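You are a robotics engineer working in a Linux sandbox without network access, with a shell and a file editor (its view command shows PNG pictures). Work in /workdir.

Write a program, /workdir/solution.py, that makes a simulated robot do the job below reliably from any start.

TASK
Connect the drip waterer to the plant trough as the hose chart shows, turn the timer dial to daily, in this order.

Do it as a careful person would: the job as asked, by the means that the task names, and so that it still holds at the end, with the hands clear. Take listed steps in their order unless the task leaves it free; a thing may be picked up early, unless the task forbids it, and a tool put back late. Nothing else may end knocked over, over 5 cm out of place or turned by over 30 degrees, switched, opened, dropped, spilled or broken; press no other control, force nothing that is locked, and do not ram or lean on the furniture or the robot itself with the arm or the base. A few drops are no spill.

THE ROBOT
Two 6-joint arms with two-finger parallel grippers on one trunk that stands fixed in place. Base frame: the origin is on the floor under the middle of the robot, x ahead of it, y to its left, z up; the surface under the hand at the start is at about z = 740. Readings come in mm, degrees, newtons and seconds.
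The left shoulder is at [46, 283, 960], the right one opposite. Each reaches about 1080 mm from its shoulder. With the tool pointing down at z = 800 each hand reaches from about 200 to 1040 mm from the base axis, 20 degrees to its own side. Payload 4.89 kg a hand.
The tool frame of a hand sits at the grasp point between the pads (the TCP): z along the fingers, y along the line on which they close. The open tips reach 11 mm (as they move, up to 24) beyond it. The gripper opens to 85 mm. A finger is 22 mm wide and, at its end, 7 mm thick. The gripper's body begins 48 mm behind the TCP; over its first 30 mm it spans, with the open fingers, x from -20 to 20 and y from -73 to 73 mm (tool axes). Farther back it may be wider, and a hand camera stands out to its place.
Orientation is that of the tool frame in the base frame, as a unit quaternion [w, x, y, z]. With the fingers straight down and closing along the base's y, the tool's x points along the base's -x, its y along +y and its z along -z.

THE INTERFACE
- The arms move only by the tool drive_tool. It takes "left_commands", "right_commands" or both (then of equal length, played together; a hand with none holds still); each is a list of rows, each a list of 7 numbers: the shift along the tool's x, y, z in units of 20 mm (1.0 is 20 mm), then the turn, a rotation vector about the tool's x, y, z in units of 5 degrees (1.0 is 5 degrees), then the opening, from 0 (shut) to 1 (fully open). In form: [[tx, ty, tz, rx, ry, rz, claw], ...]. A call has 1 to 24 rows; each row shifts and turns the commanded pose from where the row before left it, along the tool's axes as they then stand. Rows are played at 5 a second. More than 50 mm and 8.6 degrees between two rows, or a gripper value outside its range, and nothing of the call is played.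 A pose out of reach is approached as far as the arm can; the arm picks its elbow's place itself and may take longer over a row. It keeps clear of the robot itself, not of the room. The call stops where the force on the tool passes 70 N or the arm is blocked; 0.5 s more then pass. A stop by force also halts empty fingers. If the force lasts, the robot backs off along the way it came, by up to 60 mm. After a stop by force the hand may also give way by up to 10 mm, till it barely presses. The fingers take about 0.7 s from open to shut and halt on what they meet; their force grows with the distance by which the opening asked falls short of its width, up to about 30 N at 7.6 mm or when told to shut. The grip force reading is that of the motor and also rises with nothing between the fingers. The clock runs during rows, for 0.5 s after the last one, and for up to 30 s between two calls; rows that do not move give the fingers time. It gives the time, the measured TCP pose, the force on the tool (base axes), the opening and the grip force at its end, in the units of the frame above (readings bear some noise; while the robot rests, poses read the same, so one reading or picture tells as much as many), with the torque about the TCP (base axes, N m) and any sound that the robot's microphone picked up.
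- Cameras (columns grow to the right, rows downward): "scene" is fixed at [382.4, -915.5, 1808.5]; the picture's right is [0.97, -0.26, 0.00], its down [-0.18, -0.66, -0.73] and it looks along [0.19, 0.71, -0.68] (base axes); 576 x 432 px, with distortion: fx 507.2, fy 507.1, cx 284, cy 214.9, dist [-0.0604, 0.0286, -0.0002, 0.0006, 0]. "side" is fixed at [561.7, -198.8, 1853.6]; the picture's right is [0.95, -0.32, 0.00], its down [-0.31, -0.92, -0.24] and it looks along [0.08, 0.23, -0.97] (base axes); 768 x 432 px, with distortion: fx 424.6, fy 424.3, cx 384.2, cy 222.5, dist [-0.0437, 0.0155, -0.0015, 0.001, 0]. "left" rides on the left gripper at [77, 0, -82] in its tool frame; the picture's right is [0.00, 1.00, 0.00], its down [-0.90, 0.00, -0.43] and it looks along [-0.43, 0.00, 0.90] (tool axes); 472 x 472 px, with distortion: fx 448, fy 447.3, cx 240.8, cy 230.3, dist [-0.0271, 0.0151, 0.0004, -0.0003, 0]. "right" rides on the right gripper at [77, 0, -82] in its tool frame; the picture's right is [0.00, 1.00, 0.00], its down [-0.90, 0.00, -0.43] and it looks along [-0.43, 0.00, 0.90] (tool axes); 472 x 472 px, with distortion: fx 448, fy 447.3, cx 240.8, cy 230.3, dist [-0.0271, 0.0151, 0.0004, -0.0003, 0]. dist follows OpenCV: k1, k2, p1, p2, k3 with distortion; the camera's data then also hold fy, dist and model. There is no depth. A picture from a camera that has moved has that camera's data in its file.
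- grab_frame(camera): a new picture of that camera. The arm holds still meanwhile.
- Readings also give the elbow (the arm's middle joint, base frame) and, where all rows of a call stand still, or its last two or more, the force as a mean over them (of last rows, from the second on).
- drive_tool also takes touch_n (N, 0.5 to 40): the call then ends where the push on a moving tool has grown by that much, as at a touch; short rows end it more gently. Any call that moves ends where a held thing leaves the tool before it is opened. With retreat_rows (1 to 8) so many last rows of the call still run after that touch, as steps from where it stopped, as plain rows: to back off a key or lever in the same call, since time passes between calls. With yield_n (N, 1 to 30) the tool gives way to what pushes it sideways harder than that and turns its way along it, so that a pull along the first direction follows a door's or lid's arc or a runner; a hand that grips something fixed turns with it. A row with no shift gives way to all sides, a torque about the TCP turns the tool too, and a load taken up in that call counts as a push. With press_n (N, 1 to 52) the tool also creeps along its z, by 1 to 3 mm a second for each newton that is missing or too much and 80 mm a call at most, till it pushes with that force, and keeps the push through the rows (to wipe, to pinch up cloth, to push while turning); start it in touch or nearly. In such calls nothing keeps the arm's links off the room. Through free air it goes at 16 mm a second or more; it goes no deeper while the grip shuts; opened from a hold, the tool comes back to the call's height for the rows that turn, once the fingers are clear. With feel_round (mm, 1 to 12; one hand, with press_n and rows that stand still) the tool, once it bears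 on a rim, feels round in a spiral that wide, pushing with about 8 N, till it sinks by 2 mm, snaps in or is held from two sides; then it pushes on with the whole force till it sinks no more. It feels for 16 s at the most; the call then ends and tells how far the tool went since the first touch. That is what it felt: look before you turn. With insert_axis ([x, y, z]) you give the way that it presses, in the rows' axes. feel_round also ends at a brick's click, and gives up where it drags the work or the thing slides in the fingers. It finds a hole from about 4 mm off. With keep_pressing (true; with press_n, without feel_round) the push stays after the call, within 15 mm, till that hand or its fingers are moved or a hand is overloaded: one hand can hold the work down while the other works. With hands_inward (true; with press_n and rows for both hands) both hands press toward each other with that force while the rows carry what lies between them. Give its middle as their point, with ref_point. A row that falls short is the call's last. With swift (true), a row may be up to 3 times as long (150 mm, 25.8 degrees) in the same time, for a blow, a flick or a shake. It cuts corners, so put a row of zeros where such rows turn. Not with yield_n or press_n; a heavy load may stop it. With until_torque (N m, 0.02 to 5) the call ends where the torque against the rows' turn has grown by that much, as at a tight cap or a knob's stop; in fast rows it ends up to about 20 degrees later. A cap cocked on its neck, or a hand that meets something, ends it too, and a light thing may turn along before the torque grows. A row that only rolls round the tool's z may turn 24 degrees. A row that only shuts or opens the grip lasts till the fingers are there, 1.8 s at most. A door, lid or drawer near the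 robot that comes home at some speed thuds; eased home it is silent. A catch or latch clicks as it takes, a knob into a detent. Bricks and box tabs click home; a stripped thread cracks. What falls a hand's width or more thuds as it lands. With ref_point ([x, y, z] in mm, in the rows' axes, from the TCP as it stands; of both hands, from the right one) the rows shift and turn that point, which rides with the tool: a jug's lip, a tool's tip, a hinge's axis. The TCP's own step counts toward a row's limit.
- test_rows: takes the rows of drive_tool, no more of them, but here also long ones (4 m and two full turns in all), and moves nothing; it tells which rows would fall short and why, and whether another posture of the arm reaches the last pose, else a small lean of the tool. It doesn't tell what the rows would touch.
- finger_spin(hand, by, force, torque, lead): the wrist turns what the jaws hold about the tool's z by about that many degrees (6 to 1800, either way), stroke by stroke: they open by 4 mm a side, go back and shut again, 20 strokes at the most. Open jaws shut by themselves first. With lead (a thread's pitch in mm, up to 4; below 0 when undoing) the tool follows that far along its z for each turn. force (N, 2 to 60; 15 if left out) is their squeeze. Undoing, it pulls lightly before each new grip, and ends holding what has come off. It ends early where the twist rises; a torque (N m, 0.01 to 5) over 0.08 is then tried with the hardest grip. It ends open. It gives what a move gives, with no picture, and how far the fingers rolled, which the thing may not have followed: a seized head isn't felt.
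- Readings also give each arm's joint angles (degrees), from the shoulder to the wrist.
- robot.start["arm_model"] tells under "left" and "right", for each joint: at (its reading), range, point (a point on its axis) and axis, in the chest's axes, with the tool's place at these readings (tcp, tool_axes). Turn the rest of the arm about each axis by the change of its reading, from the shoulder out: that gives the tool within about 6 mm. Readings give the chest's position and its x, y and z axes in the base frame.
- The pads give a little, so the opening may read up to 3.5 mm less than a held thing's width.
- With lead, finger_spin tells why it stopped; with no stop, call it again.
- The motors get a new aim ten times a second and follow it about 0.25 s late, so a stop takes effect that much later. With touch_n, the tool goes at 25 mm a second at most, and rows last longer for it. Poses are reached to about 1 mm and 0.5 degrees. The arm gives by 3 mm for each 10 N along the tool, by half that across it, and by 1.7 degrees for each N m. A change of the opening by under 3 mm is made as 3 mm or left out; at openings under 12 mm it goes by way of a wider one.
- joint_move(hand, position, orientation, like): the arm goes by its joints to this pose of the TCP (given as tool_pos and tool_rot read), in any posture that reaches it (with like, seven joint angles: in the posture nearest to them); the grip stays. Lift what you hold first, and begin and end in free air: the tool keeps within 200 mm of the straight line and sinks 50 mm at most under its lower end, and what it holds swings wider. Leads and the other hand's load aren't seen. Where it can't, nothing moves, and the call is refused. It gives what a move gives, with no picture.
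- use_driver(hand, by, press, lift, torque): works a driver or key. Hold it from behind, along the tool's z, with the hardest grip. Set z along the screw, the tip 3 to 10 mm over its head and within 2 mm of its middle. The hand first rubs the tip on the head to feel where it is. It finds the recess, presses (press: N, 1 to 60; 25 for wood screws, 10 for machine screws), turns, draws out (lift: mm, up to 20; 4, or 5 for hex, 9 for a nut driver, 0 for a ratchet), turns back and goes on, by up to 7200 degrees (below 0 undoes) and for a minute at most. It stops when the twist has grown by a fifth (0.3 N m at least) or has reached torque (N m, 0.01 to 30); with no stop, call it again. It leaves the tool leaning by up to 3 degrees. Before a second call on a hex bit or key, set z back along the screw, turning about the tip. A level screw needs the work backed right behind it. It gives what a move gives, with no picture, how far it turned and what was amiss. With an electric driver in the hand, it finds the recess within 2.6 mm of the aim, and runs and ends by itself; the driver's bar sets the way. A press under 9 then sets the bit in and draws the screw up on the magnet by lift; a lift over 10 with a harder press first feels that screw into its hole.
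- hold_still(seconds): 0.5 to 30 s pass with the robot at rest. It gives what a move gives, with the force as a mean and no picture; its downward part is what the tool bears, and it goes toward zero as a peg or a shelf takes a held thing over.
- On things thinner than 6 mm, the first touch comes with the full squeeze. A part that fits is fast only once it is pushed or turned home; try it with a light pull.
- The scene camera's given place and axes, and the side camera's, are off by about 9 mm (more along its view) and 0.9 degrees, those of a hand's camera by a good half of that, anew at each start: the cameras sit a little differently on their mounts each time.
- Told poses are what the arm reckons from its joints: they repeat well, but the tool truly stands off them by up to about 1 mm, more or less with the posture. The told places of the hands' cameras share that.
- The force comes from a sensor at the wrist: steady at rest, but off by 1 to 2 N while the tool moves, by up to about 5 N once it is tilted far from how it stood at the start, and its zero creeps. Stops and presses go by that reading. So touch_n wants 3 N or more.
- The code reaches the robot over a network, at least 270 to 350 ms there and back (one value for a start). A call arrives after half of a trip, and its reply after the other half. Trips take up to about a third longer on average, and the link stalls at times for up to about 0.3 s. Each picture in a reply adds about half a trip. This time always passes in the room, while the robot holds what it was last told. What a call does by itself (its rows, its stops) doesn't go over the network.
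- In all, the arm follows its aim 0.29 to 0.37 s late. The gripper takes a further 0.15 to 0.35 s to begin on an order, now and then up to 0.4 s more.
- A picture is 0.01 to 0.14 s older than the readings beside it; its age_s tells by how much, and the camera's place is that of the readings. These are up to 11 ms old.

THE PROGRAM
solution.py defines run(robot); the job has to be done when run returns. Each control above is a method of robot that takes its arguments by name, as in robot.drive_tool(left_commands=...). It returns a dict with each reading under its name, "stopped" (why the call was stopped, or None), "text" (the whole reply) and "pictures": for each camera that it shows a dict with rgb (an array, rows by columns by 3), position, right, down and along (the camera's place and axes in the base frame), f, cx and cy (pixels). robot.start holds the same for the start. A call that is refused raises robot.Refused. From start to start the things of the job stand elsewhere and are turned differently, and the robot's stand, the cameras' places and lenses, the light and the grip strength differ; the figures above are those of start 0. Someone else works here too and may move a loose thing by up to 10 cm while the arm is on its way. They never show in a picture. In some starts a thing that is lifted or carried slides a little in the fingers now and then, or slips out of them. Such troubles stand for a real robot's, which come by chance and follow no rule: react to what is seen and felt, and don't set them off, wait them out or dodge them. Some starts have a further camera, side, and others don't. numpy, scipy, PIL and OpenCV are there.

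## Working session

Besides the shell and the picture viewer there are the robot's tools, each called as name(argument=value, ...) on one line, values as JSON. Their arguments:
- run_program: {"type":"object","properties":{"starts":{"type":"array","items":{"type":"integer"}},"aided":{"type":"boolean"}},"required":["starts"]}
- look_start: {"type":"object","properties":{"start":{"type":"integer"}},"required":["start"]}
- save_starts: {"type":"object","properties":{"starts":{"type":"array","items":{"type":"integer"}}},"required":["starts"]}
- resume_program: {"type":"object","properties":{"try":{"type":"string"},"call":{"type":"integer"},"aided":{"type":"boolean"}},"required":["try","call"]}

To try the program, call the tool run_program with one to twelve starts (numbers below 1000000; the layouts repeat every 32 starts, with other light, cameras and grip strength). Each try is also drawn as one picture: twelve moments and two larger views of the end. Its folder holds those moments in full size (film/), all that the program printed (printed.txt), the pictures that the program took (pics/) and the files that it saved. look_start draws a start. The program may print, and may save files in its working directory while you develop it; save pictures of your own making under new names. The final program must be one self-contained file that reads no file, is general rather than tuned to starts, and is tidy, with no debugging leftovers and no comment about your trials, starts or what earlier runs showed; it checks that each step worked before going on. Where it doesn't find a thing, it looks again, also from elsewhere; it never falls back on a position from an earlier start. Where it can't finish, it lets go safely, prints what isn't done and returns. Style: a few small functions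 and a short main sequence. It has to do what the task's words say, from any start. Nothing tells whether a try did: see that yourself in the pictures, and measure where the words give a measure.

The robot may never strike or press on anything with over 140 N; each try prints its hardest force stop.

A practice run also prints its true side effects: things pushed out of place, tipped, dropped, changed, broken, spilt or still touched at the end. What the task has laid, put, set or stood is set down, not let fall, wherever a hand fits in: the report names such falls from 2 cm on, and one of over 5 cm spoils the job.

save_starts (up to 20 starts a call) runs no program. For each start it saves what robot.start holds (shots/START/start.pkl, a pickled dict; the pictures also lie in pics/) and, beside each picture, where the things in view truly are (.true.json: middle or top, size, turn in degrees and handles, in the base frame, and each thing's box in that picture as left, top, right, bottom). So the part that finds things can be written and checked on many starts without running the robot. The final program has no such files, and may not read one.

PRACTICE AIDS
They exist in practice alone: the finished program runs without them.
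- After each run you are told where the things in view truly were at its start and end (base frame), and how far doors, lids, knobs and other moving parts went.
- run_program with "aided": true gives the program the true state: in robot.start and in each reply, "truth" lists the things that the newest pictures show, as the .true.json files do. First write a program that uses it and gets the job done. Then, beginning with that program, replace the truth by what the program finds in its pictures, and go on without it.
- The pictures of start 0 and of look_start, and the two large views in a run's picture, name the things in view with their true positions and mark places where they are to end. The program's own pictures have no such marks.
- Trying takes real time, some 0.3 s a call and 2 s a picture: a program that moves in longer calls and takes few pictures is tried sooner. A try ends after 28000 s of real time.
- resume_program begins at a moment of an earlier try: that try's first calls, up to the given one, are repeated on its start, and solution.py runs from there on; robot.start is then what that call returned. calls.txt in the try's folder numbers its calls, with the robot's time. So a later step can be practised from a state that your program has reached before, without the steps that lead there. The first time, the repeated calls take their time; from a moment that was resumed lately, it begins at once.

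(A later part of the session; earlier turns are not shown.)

```bash
cd /workdir && sed -n 800,1200p main.py; cat /tmp/sq.py; ls tools runs
```

```text
    for hand in hands:
        for step in (lambda: put_back(hand, devices), lambda: set_down(hand)):
            try:
                step()
            except (Trouble, hand.robot.Refused) as trouble:
                print(f"While letting go: {trouble}.")


# ---------------------------------------------------------------- plugging

def before_port(device, colour, tilt, out=90.0):
    return np.r_[device.port(colour, out), device.place[2], tilt]


def plan_plug(hands, hoses, colour, device, devices):
    """The hand and grasp with which this hose's loose end can be plugged in as it lies, or None."""
    end = hoses[colour].end
    if end is None:
        return None
    for hand, tilt in itertools.product(hands_for(hands, (end + device.place) / 2), (15.0, 25.0)):
        grasp = connector_grasp(end, tilt, device.place[2])
        room, gap = finger_room(grasp, other_hoses(hoses, colour)), clearance(grasp, devices)
        if hand is hands_for(hands, (end + device.place) / 2)[0] and (tilt == 15 or gap > 8 and room > 1): print('   plan', colour, hand.side, grasp.round(), 'room', round(room, 1), 'gap', round(gap, 1))  #D
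        path = room > 1 and gap > 8 and low_path(grasp, before_port(device, colour, tilt), devices)
        if path and hand.strain(grasp) < 450:
            clear_for(hand, hands, grasp)
            home = before_port(device, colour, tilt, -5.0)
            if hand.reaches(*hand.way_to(shifted(grasp, 10, up=-5)), *path, home, shifted(home, -40, up=150)):
                return hand, grasp
    return None


def pick_connector(hand, grasp, colour, devices):
    """Takes a connector after a close look at it; returns how it sits in the fingers."""
    view, mask, others = look_closely(hand, grasp, colour, devices)
    ends = [connector_grasp(end, grasp[4], grasp[3]) for end in find_connectors(view, mask)]
    ends = [end for end in ends if np.hypot(*(end - grasp)[:2]) < 20 and abs(end[3] - grasp[3]) < 25]
    if not ends or finger_room(ends[0], others) < -1 or clearance(ends[0], devices) < 4:
        raise Trouble(f"the {colour} connector does not lie free where it was seen")
    print('   close look', (ends[0] - grasp).round(1), 'room', round(finger_room(ends[0], others), 1))  #D
    pinch(hand, ends[0], 2 * RADIUS)
    pose = hand.pose()
    return np.array([2.0 + (ends[0] - pose)[:3] @ axes_of(pose[3])[:, 0], 0, BENCH + RADIUS - pose[2], 0])


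def draw_out(hands, colour, device, devices):
    """Takes a connector that hangs in its port without having clicked; returns the hand and the seat in it."""
    grasp = shifted(before_port(device, colour, 15.0, 22.0), up=-3.5)
    hand = hands_for(hands, grasp)[0]
    clear_for(hand, hands, grasp)
    hand.opening = NARROW
    hand.go(shifted(grasp, up=25))
    hand.sink(grasp)
    close_on(hand, 2 * RADIUS)
    hand.origin = shifted(grasp, -110)
    hand.move(shifted(grasp, -30), stride=4.0)
    return hand, np.array([5.0, 0, 3.5, 0])


def aim(hand, seat, colour, device, gap, pitch=0.0):
    """Looks at the port and the held connector, and brings its nose to this gap before the hole."""
    view, pose = hand.look(), hand.pose()
    seat = held_connector(view, pose, colour, seat)
    pixel = find_hole(view, device, colour, 9.0 if gap > 10 else 6.0)
    if pixel is None:
        raise Trouble(f"the {device.ports[colour]} port is not where it was seen")
    device.place[:2] += (view.cast(pixel, BENCH + PORT_HEIGHT)[0] - device.port(colour))[:2]
    tilt = pose[4] - seat[3] + pitch
    if not 6 < tilt < 38 or seat[0] < -2.5:
        raise Trouble(f"the {colour} connector has slid too far in the fingers")
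    offset = Rotation.from_euler("y", seat[3] - pitch, degrees=True).apply(seat[:3])
    nose = offset + NOSE_TIP * np.array([np.cos(np.radians(pitch)), 0, np.sin(np.radians(pitch))])
    hand.move(shifted(before_port(device, colour, tilt, gap), *-nose), stride=12.0, swing=4.0)
    return np.r_[offset[0], 0, offset[2], pitch]


def push_home(hand, seat, colour, device):
    """Pushes the nose into the hole till it clicks; where it jams, draws back and tries another pitch."""
    seat = aim(hand, seat, colour, device, 16.0)
    for pitch, force in ((0, 19), (0, 21), (2, 22), (-2, 22), (0, 24)):
        seat = aim(hand, seat, colour, device, 3.0, pitch)
        start = hand.pose()
        hand.drive(hand.rows(steps_along([start, shifted(start, 21)], 1.2, 7.0)), touch_n=force)
        went = (hand.pose() - start)[:3] @ axes_of(start[3])[:, 0]
        print('   PUSH', colour, device.name, pitch, force, 'tilt', start[4].round(1), 'went', round(went, 1), hand.reading.get('heard'), ((hand.pose() - start)[:3] @ axes_of(start[3])).round(1), hand['wrist_force'])  #D
        if "heard" in hand.reading and went > 11 and hand.holds():
            device.clicked.add(colour)
            hand.grip(NARROW)
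            return hand.move(shifted(hand.pose(), -15, up=45), stride=15.0)
        hand.move(shifted(start, -13), stride=4.0)
    raise Trouble(f"the {colour} connector did not click into the {device.name}")


def plug(hand, grasp, colour, device, devices):
    seat = pick_connector(hand, grasp, colour, devices)
    carry(hand, before_port(device, colour, grasp[4]), devices)
    push_home(hand, seat, colour, device)


# ---------------------------------------------------------------- freeing an end that can't be grasped

@dataclass
class Way:
    """A way to take a hose."""
    grasp: np.ndarray
    along: float  # from the hose's end
    skew: float  # of the fingers against the hose
    opening: float
    high: bool = False  # by the upper half of its connector, above a hose that lies beside it

    def is_free(self, grasp, others, devices, margin):
        span = 9.0 if self.high else self.opening + FINGERS
        return finger_room(grasp, others, span) > margin - 2 and clearance(grasp, devices) > margin + 3


def hose_at(points, near):
    """The middle of the hose nearest to a point, as (x, y, heading)."""
    tree = cKDTree(points)
    middle = points[tree.query(np.r_[near[:2], points[0, 2]])[1]]
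    for _ in range(2):
        piece = points[tree.query_ball_point(middle, 12.0)]
        middle = piece.mean(0)
    return np.r_[middle[:2], bearing(np.linalg.svd(piece - middle, full_matrices=False)[2][0])]


def ways_to_take(points, end, heading, also_high):
    """Ways to take a hose, those near its end and square to it first."""
    distance = np.hypot(*(points - end)[:, :2].T)
    ways = [Way(grasp_pose(end + [0, 0, turn], 0, heading), 0, 0, 22.0, True) for turn in (0, 180) if also_high]
    for along in [0, *range(40, 400, 12)]:
        ring = points[np.abs(distance - along) < 3]
        if len(ring) < 5:
            continue
        place = hose_at(points, ring[np.argmin(np.abs(ring - np.median(ring, axis=0)).sum(1))]) if along else end
        width = 2 * (HOSE_RADIUS if along else RADIUS)
        for skew, turn, tilt in itertools.product((0, 25, -25, 45, -45), (0, 180), (0, 25)):
            opening = 22 * abs(np.tan(np.radians(skew))) + width / np.cos(np.radians(skew)) + 10
            ways.append(Way(grasp_pose(place + [0, 0, turn + skew], tilt, heading), along, skew, opening))
    return sorted((way for way in ways if way.opening < 45 and abs(way.grasp[3] - heading) < 140), key=lambda way: (
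        way.along + 50 * way.high + 1.2 * abs(way.skew) + 0.3 * way.grasp[4] + 0.05 * abs(way.grasp[3] - heading)))


def best_shift(hands, way, end, others, device, devices):
    """Where to lay the grasped hose so that its end comes to lie free, within reach and turned to the port."""
    heading, best = bench_heading(devices), (-np.inf, None)
    follows, tangent = np.exp(-way.along / 220), axes_of(end[2])[:, 0]

    def depth(point):
        return (device.place - point[:3])[:2] @ axes_of(heading)[:2, 0]

    for ahead, aside, turn in itertools.product(range(-160, 121, 16), range(-100, 1, 20), (-30, -15, 0, 15, 30)):
        shift = axes_of(heading) @ [ahead, aside * device.outward, 0]
        laid = way.grasp + np.r_[shift, turn - way.skew, 0]
        rigid = shift + (axes_of(turn) - np.eye(3)) @ (end - way.grasp[:3])
        moved = end + np.r_[(follows * rigid + (1 - follows) * (shift @ tangent) * tangent)[:2], follows * turn]
        after = connector_grasp(moved, 15.0, heading)
        score = (3 * min(finger_room(after, others), 20) + min(finger_room(laid, others), 5)
                 - max(min(hand.strain(after) for hand in hands) - 240, 0)
                 - max(max(depth(moved), depth(laid)) - max(depth(end) - 30, 200), 0)
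                 - 0.5 * max(abs(after[3] - heading) - 80, 0) - 0.1 * abs(ahead) - 0.2 * abs(aside) - 0.3 * abs(turn))
        if score + 80 > best[0] and np.hypot(ahead, aside) > 25 and clearance(laid, devices) > 10:
            best = max(best, (score + 2 * min(clearance(after, devices), 40), laid), key=lambda item: item[0])
    return best[1]


def pick_hose(hand, way, colour, devices):
    view, mask, others = look_closely(hand, way.grasp, colour, devices, way.opening)
    points = hose_points(view, mask)
    if len(points) < 100:
        raise Trouble(f"the {colour} hose is not where it was seen")
    place = hose_at(points, way.grasp)
    seen = np.r_[place[:2], way.grasp[2:]]
    print('   close hose', (seen - way.grasp).round(1), wrap(place[2] + way.skew - seen[3], 0, 180).round(), finger_room(seen, others, way.opening + FINGERS).round(1), clearance(seen, devices).round(1))  #D
    if (np.hypot(*(seen - way.grasp)[:2]) > 15 or abs(wrap(place[2] + way.skew - seen[3], 0, 180)) > 25
            or not way.is_free(seen, others, devices, 0)):
        raise Trouble(f"the {colour} hose does not lie free where it was seen")
    if not way.high:
        return pinch(hand, seen, 2 * HOSE_RADIUS)
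    hand.move(shifted(seen, up=22), stride=15.0)
    got = hand.sink(shifted(seen, up=7))
    print('   high: got to', round(got - BENCH, 1))  #D
    return close_on(hand, 2 * RADIUS)


def free_end(hands, hoses, colour, device, devices):
    """Takes a hose at or near its end and lays that end where it can be grasped for plugging."""
    points, end, others = hoses[colour].points, hoses[colour].end, other_hoses(hoses, colour)
    for other in devices:
        if colour in other.clicked:
            points = points[np.hypot(*(points - other.port(colour))[:, :2].T) > 160]
    if len(points) < 100:
        raise Trouble(f"the {colour} hose was not found")
    heading = bench_heading(devices)
    alone = end is not None and device.tries[colour] % 2 == 1 and all(
        hose.end is None or hose.end is end or np.hypot(*(hose.end - end)[:2]) > 36 for hose in hoses.values())
    if end is None:
        outward = heading + 90 * device.outward
        end = hose_at(points, points[np.argmax(points @ axes_of(outward)[:, 0])])
        end[2] = wrap(end[2], outward, 180.0)
    ways = (way for way in ways_to_take(points, end, heading, alone) if way.is_free(way.grasp, others, devices, 3))
    for way in itertools.islice(ways, 12):
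        laid = best_shift(hands, way, end, others, device, devices)
        path = laid is not None and low_path(way.grasp, laid, devices)
        for hand in hands_for(hands, way.grasp):
            if not path or hand.strain(way.grasp) > 420:
                continue
            clear_for(hand, hands, way.grasp)
            if hand.reaches(*hand.way_to(shifted(way.grasp, up=-5)), *path, laid, shifted(laid, up=150)):
                print('   SHIFT', colour, hand.side, way, laid.round(), 'end', end.round())  #D
                pick_hose(hand, way, colour, devices)
                carry(hand, laid, devices)
                return set_down(hand)
    raise Trouble(f"the {colour} hose can't be taken anywhere")


# ---------------------------------------------------------------- the job

def urgency(end, device):
    """Low for a loose end that lies close before the ports, where plugged hoses would come to lie over it."""
    if end is None:
        return 300.0
    local = device.local(np.r_[end[:2], BENCH])[:2]
    half = max(PORTS[name] for name in device.ports.values()) + 40
    return max(box_distance(local, [(-150, 0), (-half, half)]), 0) - local[0] / 3


def connect_next(hands, hoses, device, devices):
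    """Plugs in one loose end, or else lays one where it can be grasped."""
    waiting = sorted(set(CHART) - device.clicked, key=lambda c: urgency(hoses[c].end, device) + 30 * device.tries[c])
    for colour in waiting:
        if hoses[colour].in_port:
            return push_home(*draw_out(hands, colour, device, devices), colour, device)
    for colour in waiting:
        plan = plan_plug(hands, hoses, colour, device, devices)
        if plan:
            device.tries[colour] += 1
            return plug(*plan, colour, device, devices)
        if urgency(hoses[colour].end, device) < 55 and device.tries[colour] < 3:
            break
    device.tries[waiting[0]] += 1
    return free_end(hands, hoses, waiting[0], device, devices)


def connect(hands, device, devices):
    """Looks at a device's ports and, unless all three hoses are in, takes the next step; true if they are."""
    print('SURVEY', device.name, device.clicked, max(h.reading['clock'] for h in hands))  #D
    hoses = survey(hands, device, devices)
    if len(device.clicked) == len(CHART):
        return True
    connect_next(hands, hoses, device, devices)
    return False


def set_dial(hands, waterer, devices, wanted=90.0):
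    """Looks at the dial and, unless its mark points to DAILY, turns it there by its bar; true if it does."""
    view = look_down(hands, waterer.world(DIAL + [-45, -20, 0]), waterer.place[2], -15.0, 400.0)
    relocate(hands, view, waterer, devices)
    top, setting = dial_setting(view, waterer)
    if abs(setting - wanted) < 6:
        return True
    for hand, turn in itertools.product(hands_for(hands, top), (90, -90)):
        grasp = np.r_[top - 11 * UP, waterer.place[2] + turn - setting, 0]
        turned = grasp - [0, 0, 0, wanted - setting, 0]
        clear_for(hand, hands, top)
        if hand.reaches(*hand.way_to(grasp), turned, shifted(turned, up=50)):
            hand.opening = NARROW + 5
            hand.go(grasp)
            close_on(hand, 10.0)
            hand.move(turned, swing=5.0)
            print('   turned', hand['wrist_force'], hand['ft_torque'])  #D
            hand.grip(NARROW + 5)
            set_down(hand)
            return False
    raise Trouble("the dial is out of reach")


def repeat(times, step, hands, device, devices):
    """Repeats a step till it finds its work done, letting go after any trouble; returns how often it had to act."""
    for count in range(times):
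        try:
            if step(hands, device, devices):
                return count
        except (Trouble, hands[0].robot.Refused) as trouble:
            print(f"Trying again: {trouble}.")
            let_go(hands, devices)
    raise Trouble(f"the work on the {device.name} did not come off")


def run(robot):
    np.set_printoptions(precision=2, suppress=True, linewidth=200)  #D
    hands = [Hand(robot, "left"), Hand(robot, "right")]
    devices = waterer, trough = make_devices()
    undone = "the hoses are not connected and the timer is not set"
    try:
        find_devices(robot, hands, devices)
        for hand in hands:
            prepare(hand, hands, devices)
        for turn, device in enumerate(devices * 3):
            if repeat(24, connect, hands, device, devices) == 0 and turn > 0:
                break
        undone = "the timer is not at daily"
        repeat(6, set_dial, hands, waterer, devices)
        print("Done: the three hoses are connected and the timer is at daily.")
    except (Trouble, robot.Refused) as trouble:
        print(f"Not done: {undone}, as {trouble}.")
    let_go(hands, devices)
import sys,glob,json; sys.path[:0]=['.','tools']
from main import *; from layouts import layout
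def shell(pad):
    profiles = [[(11, pad + 7, 0), (11, pad + 14, -7), (11, pad + 14, -36), (15, pad + 31, -44), (12, 60+pad/2, -92),
                 (12, 60+pad/2, -104), (27, 30, -126), (27, 30, -230)],
                [(11, pad, 0), (18, 20, -62), (20, 20, -104), (38, 0, -126), (38, 0, -230)]]
    sh = [np.linspace(a, b, 12) * [x, y, 1] for line in profiles for a, b in zip(line, line[1:]) for x in (1, -1) for y in (1, -1)]
    return np.vstack(sh + [corners([(-56, -44), (-16, 16), (-150, -108)]), corners([(66, 88, 100), (-17, 17), (-140, -110)])])
S=shell(12.5)
for s in range(32):
    _,devs,H=layout(s); w,t=devs
    out=[]
    for d,o,c,sg in ((w,t,'blue',1),(t,w,'red',-1)):
        r=[]
        for roll in (0,20,35):
            R=Rotation.from_euler('ZXY',[d.place[2],-sg*roll,165],degrees=True).as_matrix()
            r.append([int(o.distance(S@R.T+d.port(c,x)-[0,0,3.5]).min()) for x in (17,46,90)])
        out.append(r)
    if min(min(r[0]) for r in out)<25: print(s,round(w.place[2]-t.place[2]),out)
runs:
003_start19
004_start16
005_start16
006_start0
007_start0
007_start17
007_start31
007_start4
008_start31
009_start31
010_start31
011_start17
012_start13
012_start20
012_start31
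012_start8
013_start13
014_start12
014_start20
014_start23
014_start26
014_start31
014_start8

tools:
aimset.py
base.py
cam.py
colstat.py
dbg_cal.py
dbg_held.py
dbg_locate.py
dbg_size.py
exp1.py
layouts.py
list.py
log.sh
main_v1.py
main_v2.py
mkresume.py
mont.py
pics.py
summ.py
test_static.py
```

```bash
cd /workdir && python3 /tmp/sq.py; cat tools/layouts.py; cat tools/mkresume.py; cat tools/log.sh; cat runs/014_start8/printed.txt | head -80
```

```text
0 -4 [[[19, 30, 66], [48, 52, 75], [55, 59, 78]], [[62, 86, 122], [80, 96, 130], [85, 100, 133]]]
1 14 [[[-2, 0, 21], [30, 28, 35], [45, 38, 41]], [[88, 113, 147], [98, 120, 158], [102, 123, 159]]]
2 8 [[[12, 25, 63], [39, 42, 69], [44, 49, 72]], [[52, 76, 112], [70, 87, 120], [76, 91, 123]]]
3 7 [[[14, 24, 56], [46, 49, 67], [56, 58, 72]], [[69, 93, 129], [87, 104, 137], [92, 108, 140]]]
5 -4 [[[27, 53, 95], [40, 58, 97], [45, 62, 98]], [[22, 46, 84], [51, 63, 91], [62, 68, 94]]]
6 31 [[[10, 35, 72], [26, 42, 79], [33, 46, 81]], [[23, 47, 84], [46, 59, 91], [55, 64, 94]]]
7 -2 [[[86, 114, 154], [88, 115, 158], [89, 116, 158]], [[7, 8, 25], [41, 42, 50], [54, 54, 58]]]
8 0 [[[-3, -3, 16], [30, 31, 36], [40, 40, 43]], [[94, 116, 154], [101, 126, 166], [104, 128, 167]]]
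9 13 [[[6, 15, 52], [36, 39, 60], [46, 48, 64]], [[63, 87, 122], [80, 97, 131], [85, 101, 133]]]
10 4 [[[17, 28, 63], [47, 50, 72], [54, 58, 76]], [[62, 86, 122], [81, 97, 130], [87, 101, 133]]]
11 13 [[[47, 74, 116], [56, 78, 117], [60, 80, 118]], [[11, 23, 60], [47, 50, 71], [57, 60, 75]]]
14 4 [[[19, 44, 85], [40, 54, 88], [48, 58, 90]], [[33, 57, 95], [60, 72, 102], [68, 77, 105]]]
15 25 [[[50, 76, 116], [60, 81, 119], [65, 84, 121]], [[13, 18, 54], [44, 47, 66], [57, 58, 70]]]
16 24 [[[2, 10, 50], [26, 29, 54], [35, 37, 58]], [[56, 80, 115], [73, 90, 124], [78, 94, 126]]]
18 -4 [[[4, 16, 46], [39, 43, 57], [48, 50, 62]], [[74, 99, 133], [84, 105, 143], [88, 109, 145]]]
19 0 [[[7, 28, 69], [33, 41, 72], [41, 46, 75]], [[44, 69, 104], [62, 78, 113], [67, 82, 115]]]
20 11 [[[6, 30, 72], [29, 40, 74], [38, 45, 76]], [[37, 61, 97], [56, 71, 105], [63, 76, 107]]]
21 23 [[[21, 42, 81], [45, 56, 86], [54, 61, 89]], [[33, 56, 93], [65, 75, 102], [75, 81, 105]]]
22 36 [[[15, 24, 60], [40, 43, 69], [46, 50, 72]], [[44, 67, 103], [73, 85, 113], [81, 90, 117]]]
25 6 [[[-16, -5, 16], [14, 14, 23], [27, 24, 28]], [[82, 104, 143], [89, 114, 155], [92, 116, 156]]]
26 9 [[[70, 97, 138], [72, 98, 140], [74, 100, 141]], [[1, 0, 34], [35, 37, 48], [51, 47, 54]]]
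27 18 [[[21, 24, 46], [50, 52, 62], [63, 58, 67]], [[80, 104, 141], [101, 117, 149], [106, 121, 152]]]
28 26 [[[-10, -2, 24], [14, 15, 29], [29, 19, 33]], [[73, 98, 132], [83, 105, 143], [88, 108, 145]]]
29 35 [[[-14, -29, -17], [14, -2, -7], [32, 16, -5]], [[120, 143, 178], [128, 152, 188], [131, 155, 191]]]
30 11 [[[5, 24, 65], [31, 37, 68], [37, 42, 70]], [[44, 69, 104], [62, 78, 113], [68, 82, 115]]]
31 6 [[[61, 88, 130], [70, 92, 132], [73, 95, 133]], [[20, 22, 56], [53, 57, 72], [68, 67, 77]]]
import sys,glob,json,pickle,io,contextlib; sys.path.insert(0,'.')
from main import *
np.set_printoptions(precision=0,suppress=True,linewidth=200)
def layout(s):
    d=pickle.load(open(f'shots/{s}/start.pkl','rb')); T={}
    for f in glob.glob(f'shots/{s}/pics/*.true.json'):
        for t in json.load(open(f))['things']: T[(t['name'],tuple(t['centre']))]=t
    devs=make_devices()
    for x,n in zip(devs,('drip waterer','plant trough')):
        t=[v for k,v in T.items() if k[0]==n]
        if t:
            h=t[0]['yaw']+90; x.place=np.r_[np.array(t[0]['centre'][:2])-55*axes_of(h)[:2,0],h]
    if devs[1].place is None:
        V=[View(p) for k,p in d['pictures'].items() if k!='side']
        a,b=[likely_spots(V,x)[0] for x in devs]; hd=wrap(bearing(a-b)+90,bearing(a+b),180.)
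        devs[1].place=np.r_[b-55*axes_of(hd)[:2,0],hd]
        with contextlib.redirect_stdout(io.StringIO()):
            any(locate_device(View(d['pictures'][k],opening=o),devs[1]) for k,o in (('right',85),('scene',None),('left',85)))
    if devs[0].place is None:
        dial=np.array([k[1] for k in T if k[0]=='timer dial'][0][:2]); devs[0].place=np.r_[dial-axes_of(devs[1].place[2])[:2,:2]@DIAL[:2],devs[1].place[2]]
        with contextlib.redirect_stdout(io.StringIO()):
            locate_device(View(d['pictures']['left'],opening=85),devs[0]) or locate_device(View(d['pictures']['right'],opening=85),devs[0])
        h=devs[0].place[2]; devs[0].place[:2]=dial-axes_of(h)[:2,:2]@DIAL[:2]
    H={}
    for c in CHART:
        h=[t for k,t in T.items() if k[0]==c+' hose']
        if h: H[c]=np.array(h[0]['corners'][:2])
    return d,devs,H
if __name__=='__main__':
  for s in range(32):
    d,devs,H=layout(s); line=f"{s:2d} rel {devs[0].place[2]-devs[1].place[2]:4.0f} gapW {devs[1].local(devs[0].world([0,0,0]))[:2]} LOW-IVY {np.linalg.norm(devs[0].port('yellow',37)-devs[1].port('yellow',37)):.0f}"
    for x in devs:
        line+=' |'
        for c,(a,b) in H.items():
            if np.linalg.norm(a[:2]-devs[0].place[:2])>np.linalg.norm(b[:2]-devs[0].place[:2]): a,b=b,a
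            if x is devs[1]: a,b=b,a
            u=(a-b)/np.linalg.norm(a-b); e=np.r_[(a+22*u)[:2],bearing(u)]
            gap=max(clearance(connector_grasp(e,t,x.place[2]),devs) for t in (15,25))
            o=np.vstack([np.linspace(p+(p-q)*.07,q+(q-p)*.07,200) for k,(p,q) in H.items() if k!=c])
            room=finger_room(connector_grasp(e,15,0),o)-3
            l=x.local(np.r_[e[:2],740])
            line+=f" {c[0]}({-l[0]:4.0f},{l[1]:4.0f}){'D' if gap<8 else ' '}{'H' if room<1 else ' '}"
    print(line)
"""usage: mkresume.py RUN [body-file]: solution.py that goes on from a moment of RUN with its calibration"""
import sys,re,pickle,numpy as np
run=sys.argv[1]; txt=open(f'/workdir/runs/{run}/printed.txt').read()
cal={m[0]:[float(x) for x in m[1].split()] for m in re.findall(r'CALIB (\w+) \[([^\]]*)\]',txt)}
body=open(sys.argv[2]).read() if len(sys.argv)>2 else '''
    for device in (waterer, trough, waterer):
        repeat(24, connect, hands, device, devices)
    repeat(6, set_dial, hands, waterer, devices)
'''
am=pickle.load(open('/workdir/shots/0/start.pkl','rb'))
src=open('/workdir/main.py').read()+f'''

def run(robot):
    np.set_printoptions(precision=2, suppress=True, linewidth=200)
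    hands = []
    reading = robot.hold_still(seconds=0.5)
    for side, cal in {cal!r}.items():
        hand = Hand.__new__(Hand); hand.robot, hand.side, hand.reading = robot, side, reading
        hand.base = np.array([60.0, 420.0 if side == 'left' else -420.0]); hand.mount = np.array(cal[:6])
        hand.heading = 0.0; hand.heading = hand.pose()[3]; hand.opening = float(min(hand['grip_width'], 85)); hand.origin = hand.pose(); hand.idle = False
        if hand['grip_force'] > 8: hand.opening = 0.0
        hands.append(hand)
    devices = waterer, trough = make_devices()
    waterer.place, trough.place = np.array({cal['left'][6:]}), np.array({cal['right'][6:]}); trough.outward = -1.0
'''+body
open('/workdir/solution.py','w').write(src)
#!/bin/bash
# condensed log
grep -v -e 'stopped in row .*changed by as much' -e '^   hole' -e '^   held' -e in_port -e '^   connector' "$1/printed.txt" | sed -e "s/; the commanded pose is now the measured one//" -e "s/'stopped in row 3 ([a-z]* hand): it sank and bears again, or is held from two sides'/SANK/" -e "s/the [a-z]* tool went since the first touch/went/" | cut -c1-${2:-190}
   locate waterer [ 583.5 -230.    29.    -4.6] moved [ -5.5 -42.6  39.7] 1.0 540
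   locate trough [ 517.4 -501.6    4.5    0.1] moved [-15.4 -17.1  15.2] 0.97 363
   hole LOW 0.96 0.23 [-6.4  9.2]
   hole MID 0.97 0.25 [-5.2  9.6]
   hole HIGH 0.97 0.26 [-4.   9.6]
   test left [ 547. -314.  925.   59.   15.] left hand would fall short: row 2, 3 (row 2: joint 3 at its end (1 is at the shoulder); short by 24.0 mm and 7.0 degrees; no clear posture reaches the last pose
   hole LOW 0.98 0.19 [-5.6  7.2]
   hole MID 0.97 0.25 [-4.4  7.2]
   hole HIGH 0.97 0.27 [-3.6  7.6]
CALIB left [   0.6    -2.85    1.83   -0.16   -0.05   -0.06  587.12 -233.12   28.98] was [ 583.5 -230.    29. ] 6 rms 0.05
   hole IVY 0.98 0.19 [ 0.  -2.8]
   hole FERN 0.99 0.16 [-0.8 -1.6]
   hole MOSS 0.98 0.17 [-0.4 -2. ]
   hole IVY 0.99 0.22 [-1.6 -4. ]
   hole FERN 0.99 0.21 [-0.8 -3.6]
   hole MOSS 0.99 0.22 [-1.2 -3.6]
   hole IVY 0.98 0.23 [1.6 0. ]
   hole FERN 0.98 0.19 [-1.6  0.4]
   hole MOSS 0.98 0.12 [0.  0.4]
   hole IVY 0.99 0.21 [-0.4 -2.4]
   hole FERN 0.9 0.22 [-2.4 -1.6]
   hole MOSS 0.99 0.21 [-1.6 -2. ]
CALIB right [  -1.28    1.66   -2.65    0.1     0.29    0.17  518.94 -505.32    4.51] was [ 517.4 -501.6    4.5] 12 rms 0.18
SURVEY waterer set() 51.4
   locate waterer [ 585.1 -233.4   29.2   -1.8] moved [-2.  -0.3  0.2] 1.0 517
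   in_port yellow True 0.0
   in_port red True 0.0
   in_port blue True 0.0
   connector [515.  -13.7  83.1] 1.0 0.95
   connector [ 441.1 -165.9  105.9] 1.0 0.96
   connector [334.3 -64.6  93.1] 1.0 0.89
   plan blue right [ 442. -169.  743.  106.   15.] room 17.6 gap 29.2
   connector [ 441.4 -166.2  105.9] 0.94 0.93
   close look [ 0.3 -0.3  0.  -0.1  0. ] room 16.5
   pinch: touched -0.4
   held width 14.8
Trying again: stopped in row 20 (right hand): the force on the tool changed by as much as was asked; the commanded pose now lies on the row's line, as far along as the tool got.
SURVEY waterer set() 106.9
   locate waterer [ 585.2 -233.6   29.2   -1.8] moved [ 0.1 -0.2 -0. ] 1.0 522
   in_port yellow True 0.0
   in_port red True 0.0
   in_port blue True 0.0
   connector [515.1 -13.6  83.7] 1.0 0.94
   connector [ 439.2 -165.7  104. ] 1.0 0.96
   connector [334.3 -64.6  93.3] 1.0 0.87
   plan blue right [ 440. -169.  743.  104.   15.] room 19.3 gap 31.9
   connector [ 439.3 -166.2  103.9] 1.0 0.94
   close look [ 0.1 -0.4  0.  -0.   0. ] room 18.1
   pinch: touched -0.2
   held width 14.8
Trying again: stopped in row 20 (right hand): the force on the tool changed by as much as was asked; the commanded pose now lies on the row's line, as far along as the tool got.
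SURVEY waterer set() 162.9
   locate waterer [ 585.2 -233.5   29.2   -1.6] moved [-0.1  0.2  0. ] 1.0 519
   in_port yellow True 0.0
   in_port red True 0.0
   in_port blue True 0.0
   connector [515.  -13.3  83.2] 1.0 0.96
   connector [ 437.8 -164.4  102.2] 1.0 0.95
   connector [334.2 -64.8  94.3] 1.0 0.86
   plan yellow right [515. -17. 743.  83.  15.] room 100.0 gap 19.8
   connector [515.2 -14.1  83. ] 1.0 0.95
   close look [ 0.1 -0.8  0.  -0.2  0. ] room 100.0
   pinch: touched -0.2
   held width 14.8
   held yellow expected [1.9 0.  3.4 0. ] seat [ 2.8 -0.6  3.2 -0.5] 0.94 0.34 0.94
   hole LOW 0.98 0.21 [-0.8  0. ]
   held yellow expected [2.7 0.  3.2 0. ] seat [ 2.7 -0.6  3.1  0.4] 0.93 0.35 0.93
   hole LOW 0.98 0.27 [0. 0.]
   PUSH yellow waterer 0 19 tilt 15.3 went 15.5 snap [15.5 -0.5 -0. ] [-13.3  -8.    2.6]
SURVEY waterer {'yellow'} 223.7
   locate waterer [ 585.2 -233.3   29.2   -1.7] moved [-0.2  1.3 -0. ] 1.0 519
   in_port yellow True 0.93
   in_port red True 0.0
   in_port blue True 0.0
   connector [ 314.8 -252.1   84.4] 0.94 0.0
   connector [ 440.9 -172.2   87.9] 1.0 0.95
   connector [334.6 -80.3  88.2] 1.0 0.87
   plan blue right [ 441. -176.  743.   88.   15.] room 35.7 gap 8.1
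   connector [ 441.  -173.4   88.2] 1.0 0.94
   close look [ 0.1 -1.1  0.   0.3  0. ] room 19.9
```

View /workdir/runs/014_start8/film.png

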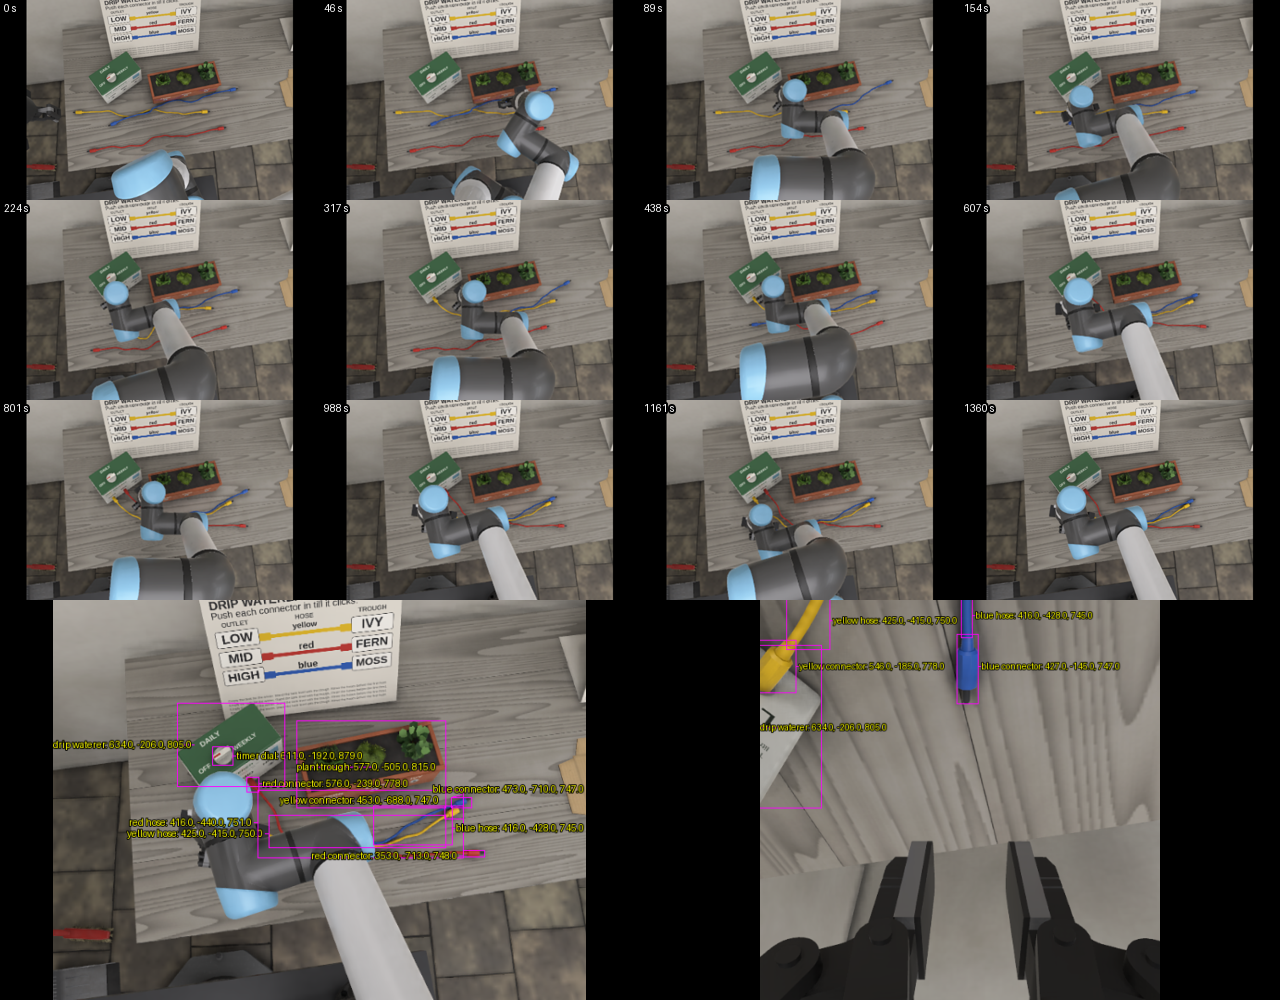

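```bash
cd /workdir && tools/log.sh runs/014_start26 260 | head -60; echo ......; tools/log.sh runs/014_start12 200 | head -70
```

```text
   locate waterer [ 496.6 -288.4    1.1   -4.3] moved [-4.7 12.7 -6. ] 1.0 627
   locate trough [ 535.9 -555.3   -8.2   -0.4] moved [  1.3  13.2 -15.3] 0.99 473
   test left [ 371. -302. 1000.    1.    5.] left hand would fall short: row 2, 3 (row 2: the arm would meet the other arm; short by 64.0 mm and 1.0 degrees; no clear posture reaches the last pose from her
CALIB left [  -2.96    2.73   -7.93    0.22    0.22    0.16  494.52 -290.94    1.02] was [ 496.6 -288.4    1.1] 9 rms 0.07
CALIB right [  -0.4     1.4    -3.46   -0.14    0.18    0.09  536.01 -558.74   -8.05] was [ 535.9 -555.3   -8.2] 12 rms 0.14
SURVEY waterer set() 56.5
   locate waterer [ 495.2 -290.6    1.1   -2.3] moved [0.7 0.4 0.1] 1.0 436
   plan yellow right [ 432. -254.  743.   85.   15.] room 5.5 gap -4.5
   SHIFT yellow right Way(grasp=array([ 430.84, -291.08,  744.65,   62.26,   25.  ]), along=40, skew=-25, opening=np.float64(27.32038716076992), high=False) [ 368. -301.  745.   87.   25.] end [ 432. -251.   85.]
   close hose [ 0.6 -1.2  0.   0.   0. ] 1.0 14.4 16.8
   pinch: touched 0.1
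SURVEY waterer set() 106.5
       109.2 right [ 309.1 -436.2  996.9   39.    17.5] [0.1 0.9 0.1] ["right hand out of reach, approached as far as the arm can: row 9 (row 9: the arm would meet the robot's body; short by 21.0 mm and 6.0 degrees)"]
Trying again: the right hand fell short.
SURVEY waterer set() 111.5
       112.8 right [ 309.1 -436.9  997.8   38.6   17.5] [ 0.   0.8 -0.1] ["right hand out of reach, approached as far as the arm can: row 2 (row 2: the arm would meet the robot's body; short by 21.0 mm and 6.0 degrees)"]
Trying again: the right hand fell short.
SURVEY waterer set() 115.0
       116.3 right [ 309.1 -436.9  997.7   38.6   17.5] [0. 1. 0.] ["right hand out of reach, approached as far as the arm can: row 2 (row 2: the arm would meet the robot's body; short by 22.0 mm and 7.0 degrees)"]
Trying again: the right hand fell short.
SURVEY waterer set() 118.6
       120.0 right [ 308.4 -438.2  997.7   37.9   17.2] [-0.3  0.1 -0.2] ["right hand out of reach, approached as far as the arm can: row 2 (row 2: the arm would meet the robot's body; short by 21.0 mm and 6.0 degrees)"]
Trying again: the right hand fell short.
SURVEY waterer set() 122.2
       123.5 right [ 308.3 -438.2  997.7   37.9   17.2] [-0.7  0.1  0.2] ["right hand out of reach, approached as far as the arm can: row 2 (row 2: the arm would meet the robot's body; short by 22.0 mm and 7.0 degrees)"]
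Trying again: the right hand fell short.
SURVEY waterer set() 125.7
       127.0 right [ 308.3 -438.2  997.7   37.9   17.2] [-0.3  0.4  0.1] ["right hand out of reach, approached as far as the arm can: row 2 (row 2: the arm would meet the robot's body; short by 22.0 mm and 7.0 degrees)"]
Trying again: the right hand fell short.
SURVEY waterer set() 129.3
       130.6 right [ 308.3 -438.2  997.7   37.9   17.2] [-0.4  0.6 -0.2] ["right hand out of reach, approached as far as the arm can: row 2 (row 2: the arm would meet the robot's body; short by 22.0 mm and 7.0 degrees)"]
Trying again: the right hand fell short.
SURVEY waterer set() 132.9
       134.2 right [ 308.3 -438.2  997.7   37.9   17.2] [-0.2  0.3  0.2] ["right hand out of reach, approached as far as the arm can: row 2 (row 2: the arm would meet the robot's body; short by 22.0 mm and 7.0 degrees)"]
Trying again: the right hand fell short.
SURVEY waterer set() 136.5
       137.8 right [ 308.3 -438.2  997.7   37.9   17.2] [-0.2  0.1 -0.1] ["right hand out of reach, approached as far as the arm can: row 2 (row 2: the arm would meet the robot's body; short by 22.0 mm and 7.0 degrees)"]
Trying again: the right hand fell short.
SURVEY waterer set() 140.0
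       141.4 right [ 308.3 -438.2  997.7   37.9   17.2] [-0.1  0.1  0.1] ["right hand out of reach, approached as far as the arm can: row 2 (row 2: the arm would meet the robot's body; short by 22.0 mm and 7.0 degrees)"]
Trying again: the right hand fell short.
SURVEY waterer set() 143.6
       145.0 right [ 308.3 -438.2  997.7   37.9   17.2] [ 0.1  0.1 -0.2] ["right hand out of reach, approached as far as the arm can: row 2 (row 2: the arm would meet the robot's body; short by 22.0 mm and 7.0 degrees)"]
Trying again: the right hand fell short.
SURVEY waterer set() 147.2
       148.5 right [ 308.3 -438.2  997.7   37.9   17.2] [-0.1  0.6 -0.1] ["right hand out of reach, approached as far as the arm can: row 2 (row 2: the arm would meet the robot's body; short by 22.0 mm and 7.0 degrees)"]
Trying again: the right hand fell short.
SURVEY waterer set() 150.8
       152.1 right [ 308.3 -438.2  997.7   37.9   17.2] [-0.2  0.2  0. ] ["right hand out of reach, approached as far as the arm can: row 2 (row 2: the arm would meet the robot's body; short by 22.0 mm and 7.0 degrees)"]
Trying again: the right hand fell short.
SURVEY waterer set() 154.4
       155.7 right [ 308.3 -438.2  997.7   37.9   17.2] [-0.4  0.3  0.1] ["right hand out of reach, approached as far as the arm can: row 2 (row 2: the arm would meet the robot's body; short by 22.0 mm and 7.0 degrees)"]
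Trying again: the right hand fell short.
SURVEY waterer set() 157.9
       159.2 right [ 308.3 -438.2  997.7   37.9   17.2] [-0.3  0.2  0. ] ["right hand out of reach, approached as far as the arm can: row 2 (row 2: the arm would meet the robot's body; short by 22.0 mm and 7.0 degrees)"]
Trying again: the right hand fell short.
SURVEY waterer set() 161.5
       162.8 right [ 308.3 -438.2  997.7   37.9   17.2] [0.  0.5 0.2] ["right hand out of reach, approached as far as the arm can: row 2 (row 2: the arm would meet the robot's body; short by 22.0 mm and 7.0 degrees)"]
Trying again: the right hand fell short.
SURVEY waterer set() 165.1
......
   locate waterer [ 493.9 -216.3    5.1   -1.2] moved [ -2.1 -15.1   5.4] 1.0 633
   locate trough [ 513.3 -509.9    1.9    3.8] moved [ 18.9 -24.1   2.2] 0.82 505
   test left [ 369. -237. 1000.    5.    5.] left hand would fall short: row 2, 3 (row 2: the arm would meet the other arm; short by 18.0 mm and 0.0 degrees; no clear posture reaches the last pose fro
CALIB left [   1.06    5.1     2.23   -0.02   -0.4    -0.14  499.18 -213.63    4.9 ] was [ 493.9 -216.3    5.1] 9 rms 0.045
CALIB right [   1.5    -1.55   11.7    -0.55   -0.25    0.1   507.71 -512.02    1.99] was [ 513.3 -509.9    1.9] 10 rms 0.075
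SURVEY waterer set() 64.1
   locate waterer [ 499.3 -212.7    4.9   -2.1] moved [0.1 0.9 0. ] 1.0 561
   plan blue right [ 429. -107.  743.   94.   15.] room 4.8 gap -8.0
   SHIFT blue left Way(grasp=array([ 429.1 , -103.39,  744.65,  -85.77,   25.  ]), along=0, skew=0, opening=np.float64(25.0), high=False) [ 285. -107.  745. -101.   25.] end [ 429. -103.   94.]
   close hose [ 0.4 -1.   0.   0.   0. ] -2.0 5.5 21.0
   pinch: touched 0.1
SURVEY waterer set() 114.9
   locate waterer [ 499.5 -212.5    4.8   -2.2] moved [ 0.2  0.3 -0.1] 1.0 572
   plan red left [ 337. -132.  743.   88.   15.] room 20.5 gap 87.7
   close look [-0.6 -0.6  0.   0.5  0. ] room 22.6
   pinch: touched 0.0
   PUSH red waterer 0 19 tilt 14.3 went 15.4 snap [15.4  0.5  0.2] [-14.8   3.5   4.1]
SURVEY waterer {'red'} 164.9
   locate waterer [ 499.3 -212.7    4.8   -2. ] moved [-0.1  0.7  0. ] 1.0 596
   plan yellow right [405. -39. 743.  82.  15.] room 93.4 gap 34.6
   close look [-1.9  0.3  0.  -0.9  0. ] room 100.0
   pinch: touched -0.1
   PUSH yellow waterer 0 19 tilt 14.5 went 14.9 snap [14.9  0.8 -0.5] [-14.9   0.1   1.8]
SURVEY waterer {'red', 'yellow'} 222.9
   locate waterer [ 499.2 -212.6    4.9   -2.1] moved [ 1.6 -0.4  0.1] 1.0 569
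   plan blue left [ 253. -115.  743.  110.   15.] room 100.0 gap 114.3
   close look [-0.4 -0.8  0.  -0.9  0. ] room 100.0
   pinch: touched -0.1
   PUSH blue waterer 0 19 tilt 15.3 went 16.3 snap [16.3 -0.7 -0.1] [-12.8   2.2   0.7]
SURVEY waterer {'blue', 'red', 'yellow'} 287.5
   locate waterer [ 499.  -212.5    4.8   -1.7] moved [-0.5  0.8 -0.1] 1.0 593
SURVEY trough set() 293.0
   locate trough [ 507.3 -510.5    2.     1.9] moved [-0.4  1.5  0. ] 1.0 492
   plan yellow right [ 476. -597.  743.  -46.   15.] room -10.9 gap -10.3
Trying again: the yellow hose can't be taken anywhere.
SURVEY trough set() 305.6
   locate trough [ 507.2 -510.8    2.     2.1] moved [-0.1 -0.3  0.1] 1.0 484
   plan blue right [ 474. -662.  743.  -77.   15.] room 34.0 gap -19.4
Trying again: the blue hose can't be taken anywhere.
SURVEY trough set() 311.0
   locate trough [ 507.3 -510.8    2.     2. ] moved [0.1 0.1 0. ] 1.0 486
   plan yellow right [ 476. -597.  743.  -46.   15.] room -10.5 gap -10.4
Trying again: the yellow hose can't be taken anywhere.
SURVEY trough set() 316.2
   locate trough [ 507.2 -510.8    2.1    2.1] moved [-0.1 -0.1  0. ] 1.0 487
   plan blue right [ 474. -662.  743.  -77.   15.] room 33.9 gap -19.4
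Trying again: the blue hose can't be taken anywhere.
SURVEY trough set() 321.7
   locate trough [ 507.1 -510.8    2.1    2. ] moved [-0.1  0.  -0. ] 0.99 485
   plan yellow right [ 476. -597.  743.  -47.   15.] room -11.1 gap -10.9
Trying again: the yellow hose can't be taken anywhere.
SURVEY trough set() 327.1
   locate trough [ 507.  -510.8    2.1    2.2] moved [-0.1  0.  -0. ] 1.0 481
   plan blue right [ 474. -662.  743.  -77.   15.] room 33.6 gap -19.4
Trying again: the blue hose can't be taken anywhere.
SURVEY trough set() 332.3
   locate trough [ 507.2 -510.5    2.1    1.8] moved [0.1 0.2 0. ] 1.0 489
   plan yellow right [ 476. -597.  743.  -46.   15.] room -10.4 gap -10.6
   plan red right [ 333. -688.  743.  -82.   15.] room 100.0 gap 109.7
   close look [-0.8  0.1  0.  -0.3  0. ] room 100.0
   pinch: touched -0.4
   PUSH red trough 0 19 tilt 15.1 went 12.4 snap [12.4 -0.   0.7] [-1.7  0.9  0.3]
SURVEY trough {'red'} 384.0
   locate trough [ 507. -511.    2.    2.] moved [-1.2  0.4 -0. ] 0.99 467
   plan yellow right [ 476. -597.  743.  -45.   15.] room -11.0 gap -10.3
   plan blue right [ 475. -663.  743.  -77.   15.] room 35.1 gap -19.6
Trying again: the yellow hose can't be taken anywhere.
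SURVEY trough {'red'} 390.7
   locate trough [ 507.1 -510.8    2.1    2. ] moved [0.1 0.3 0.1] 0.99 467
   plan blue right [ 475. -662.  743.  -77.   15.] room 34.4 gap -19.4
```

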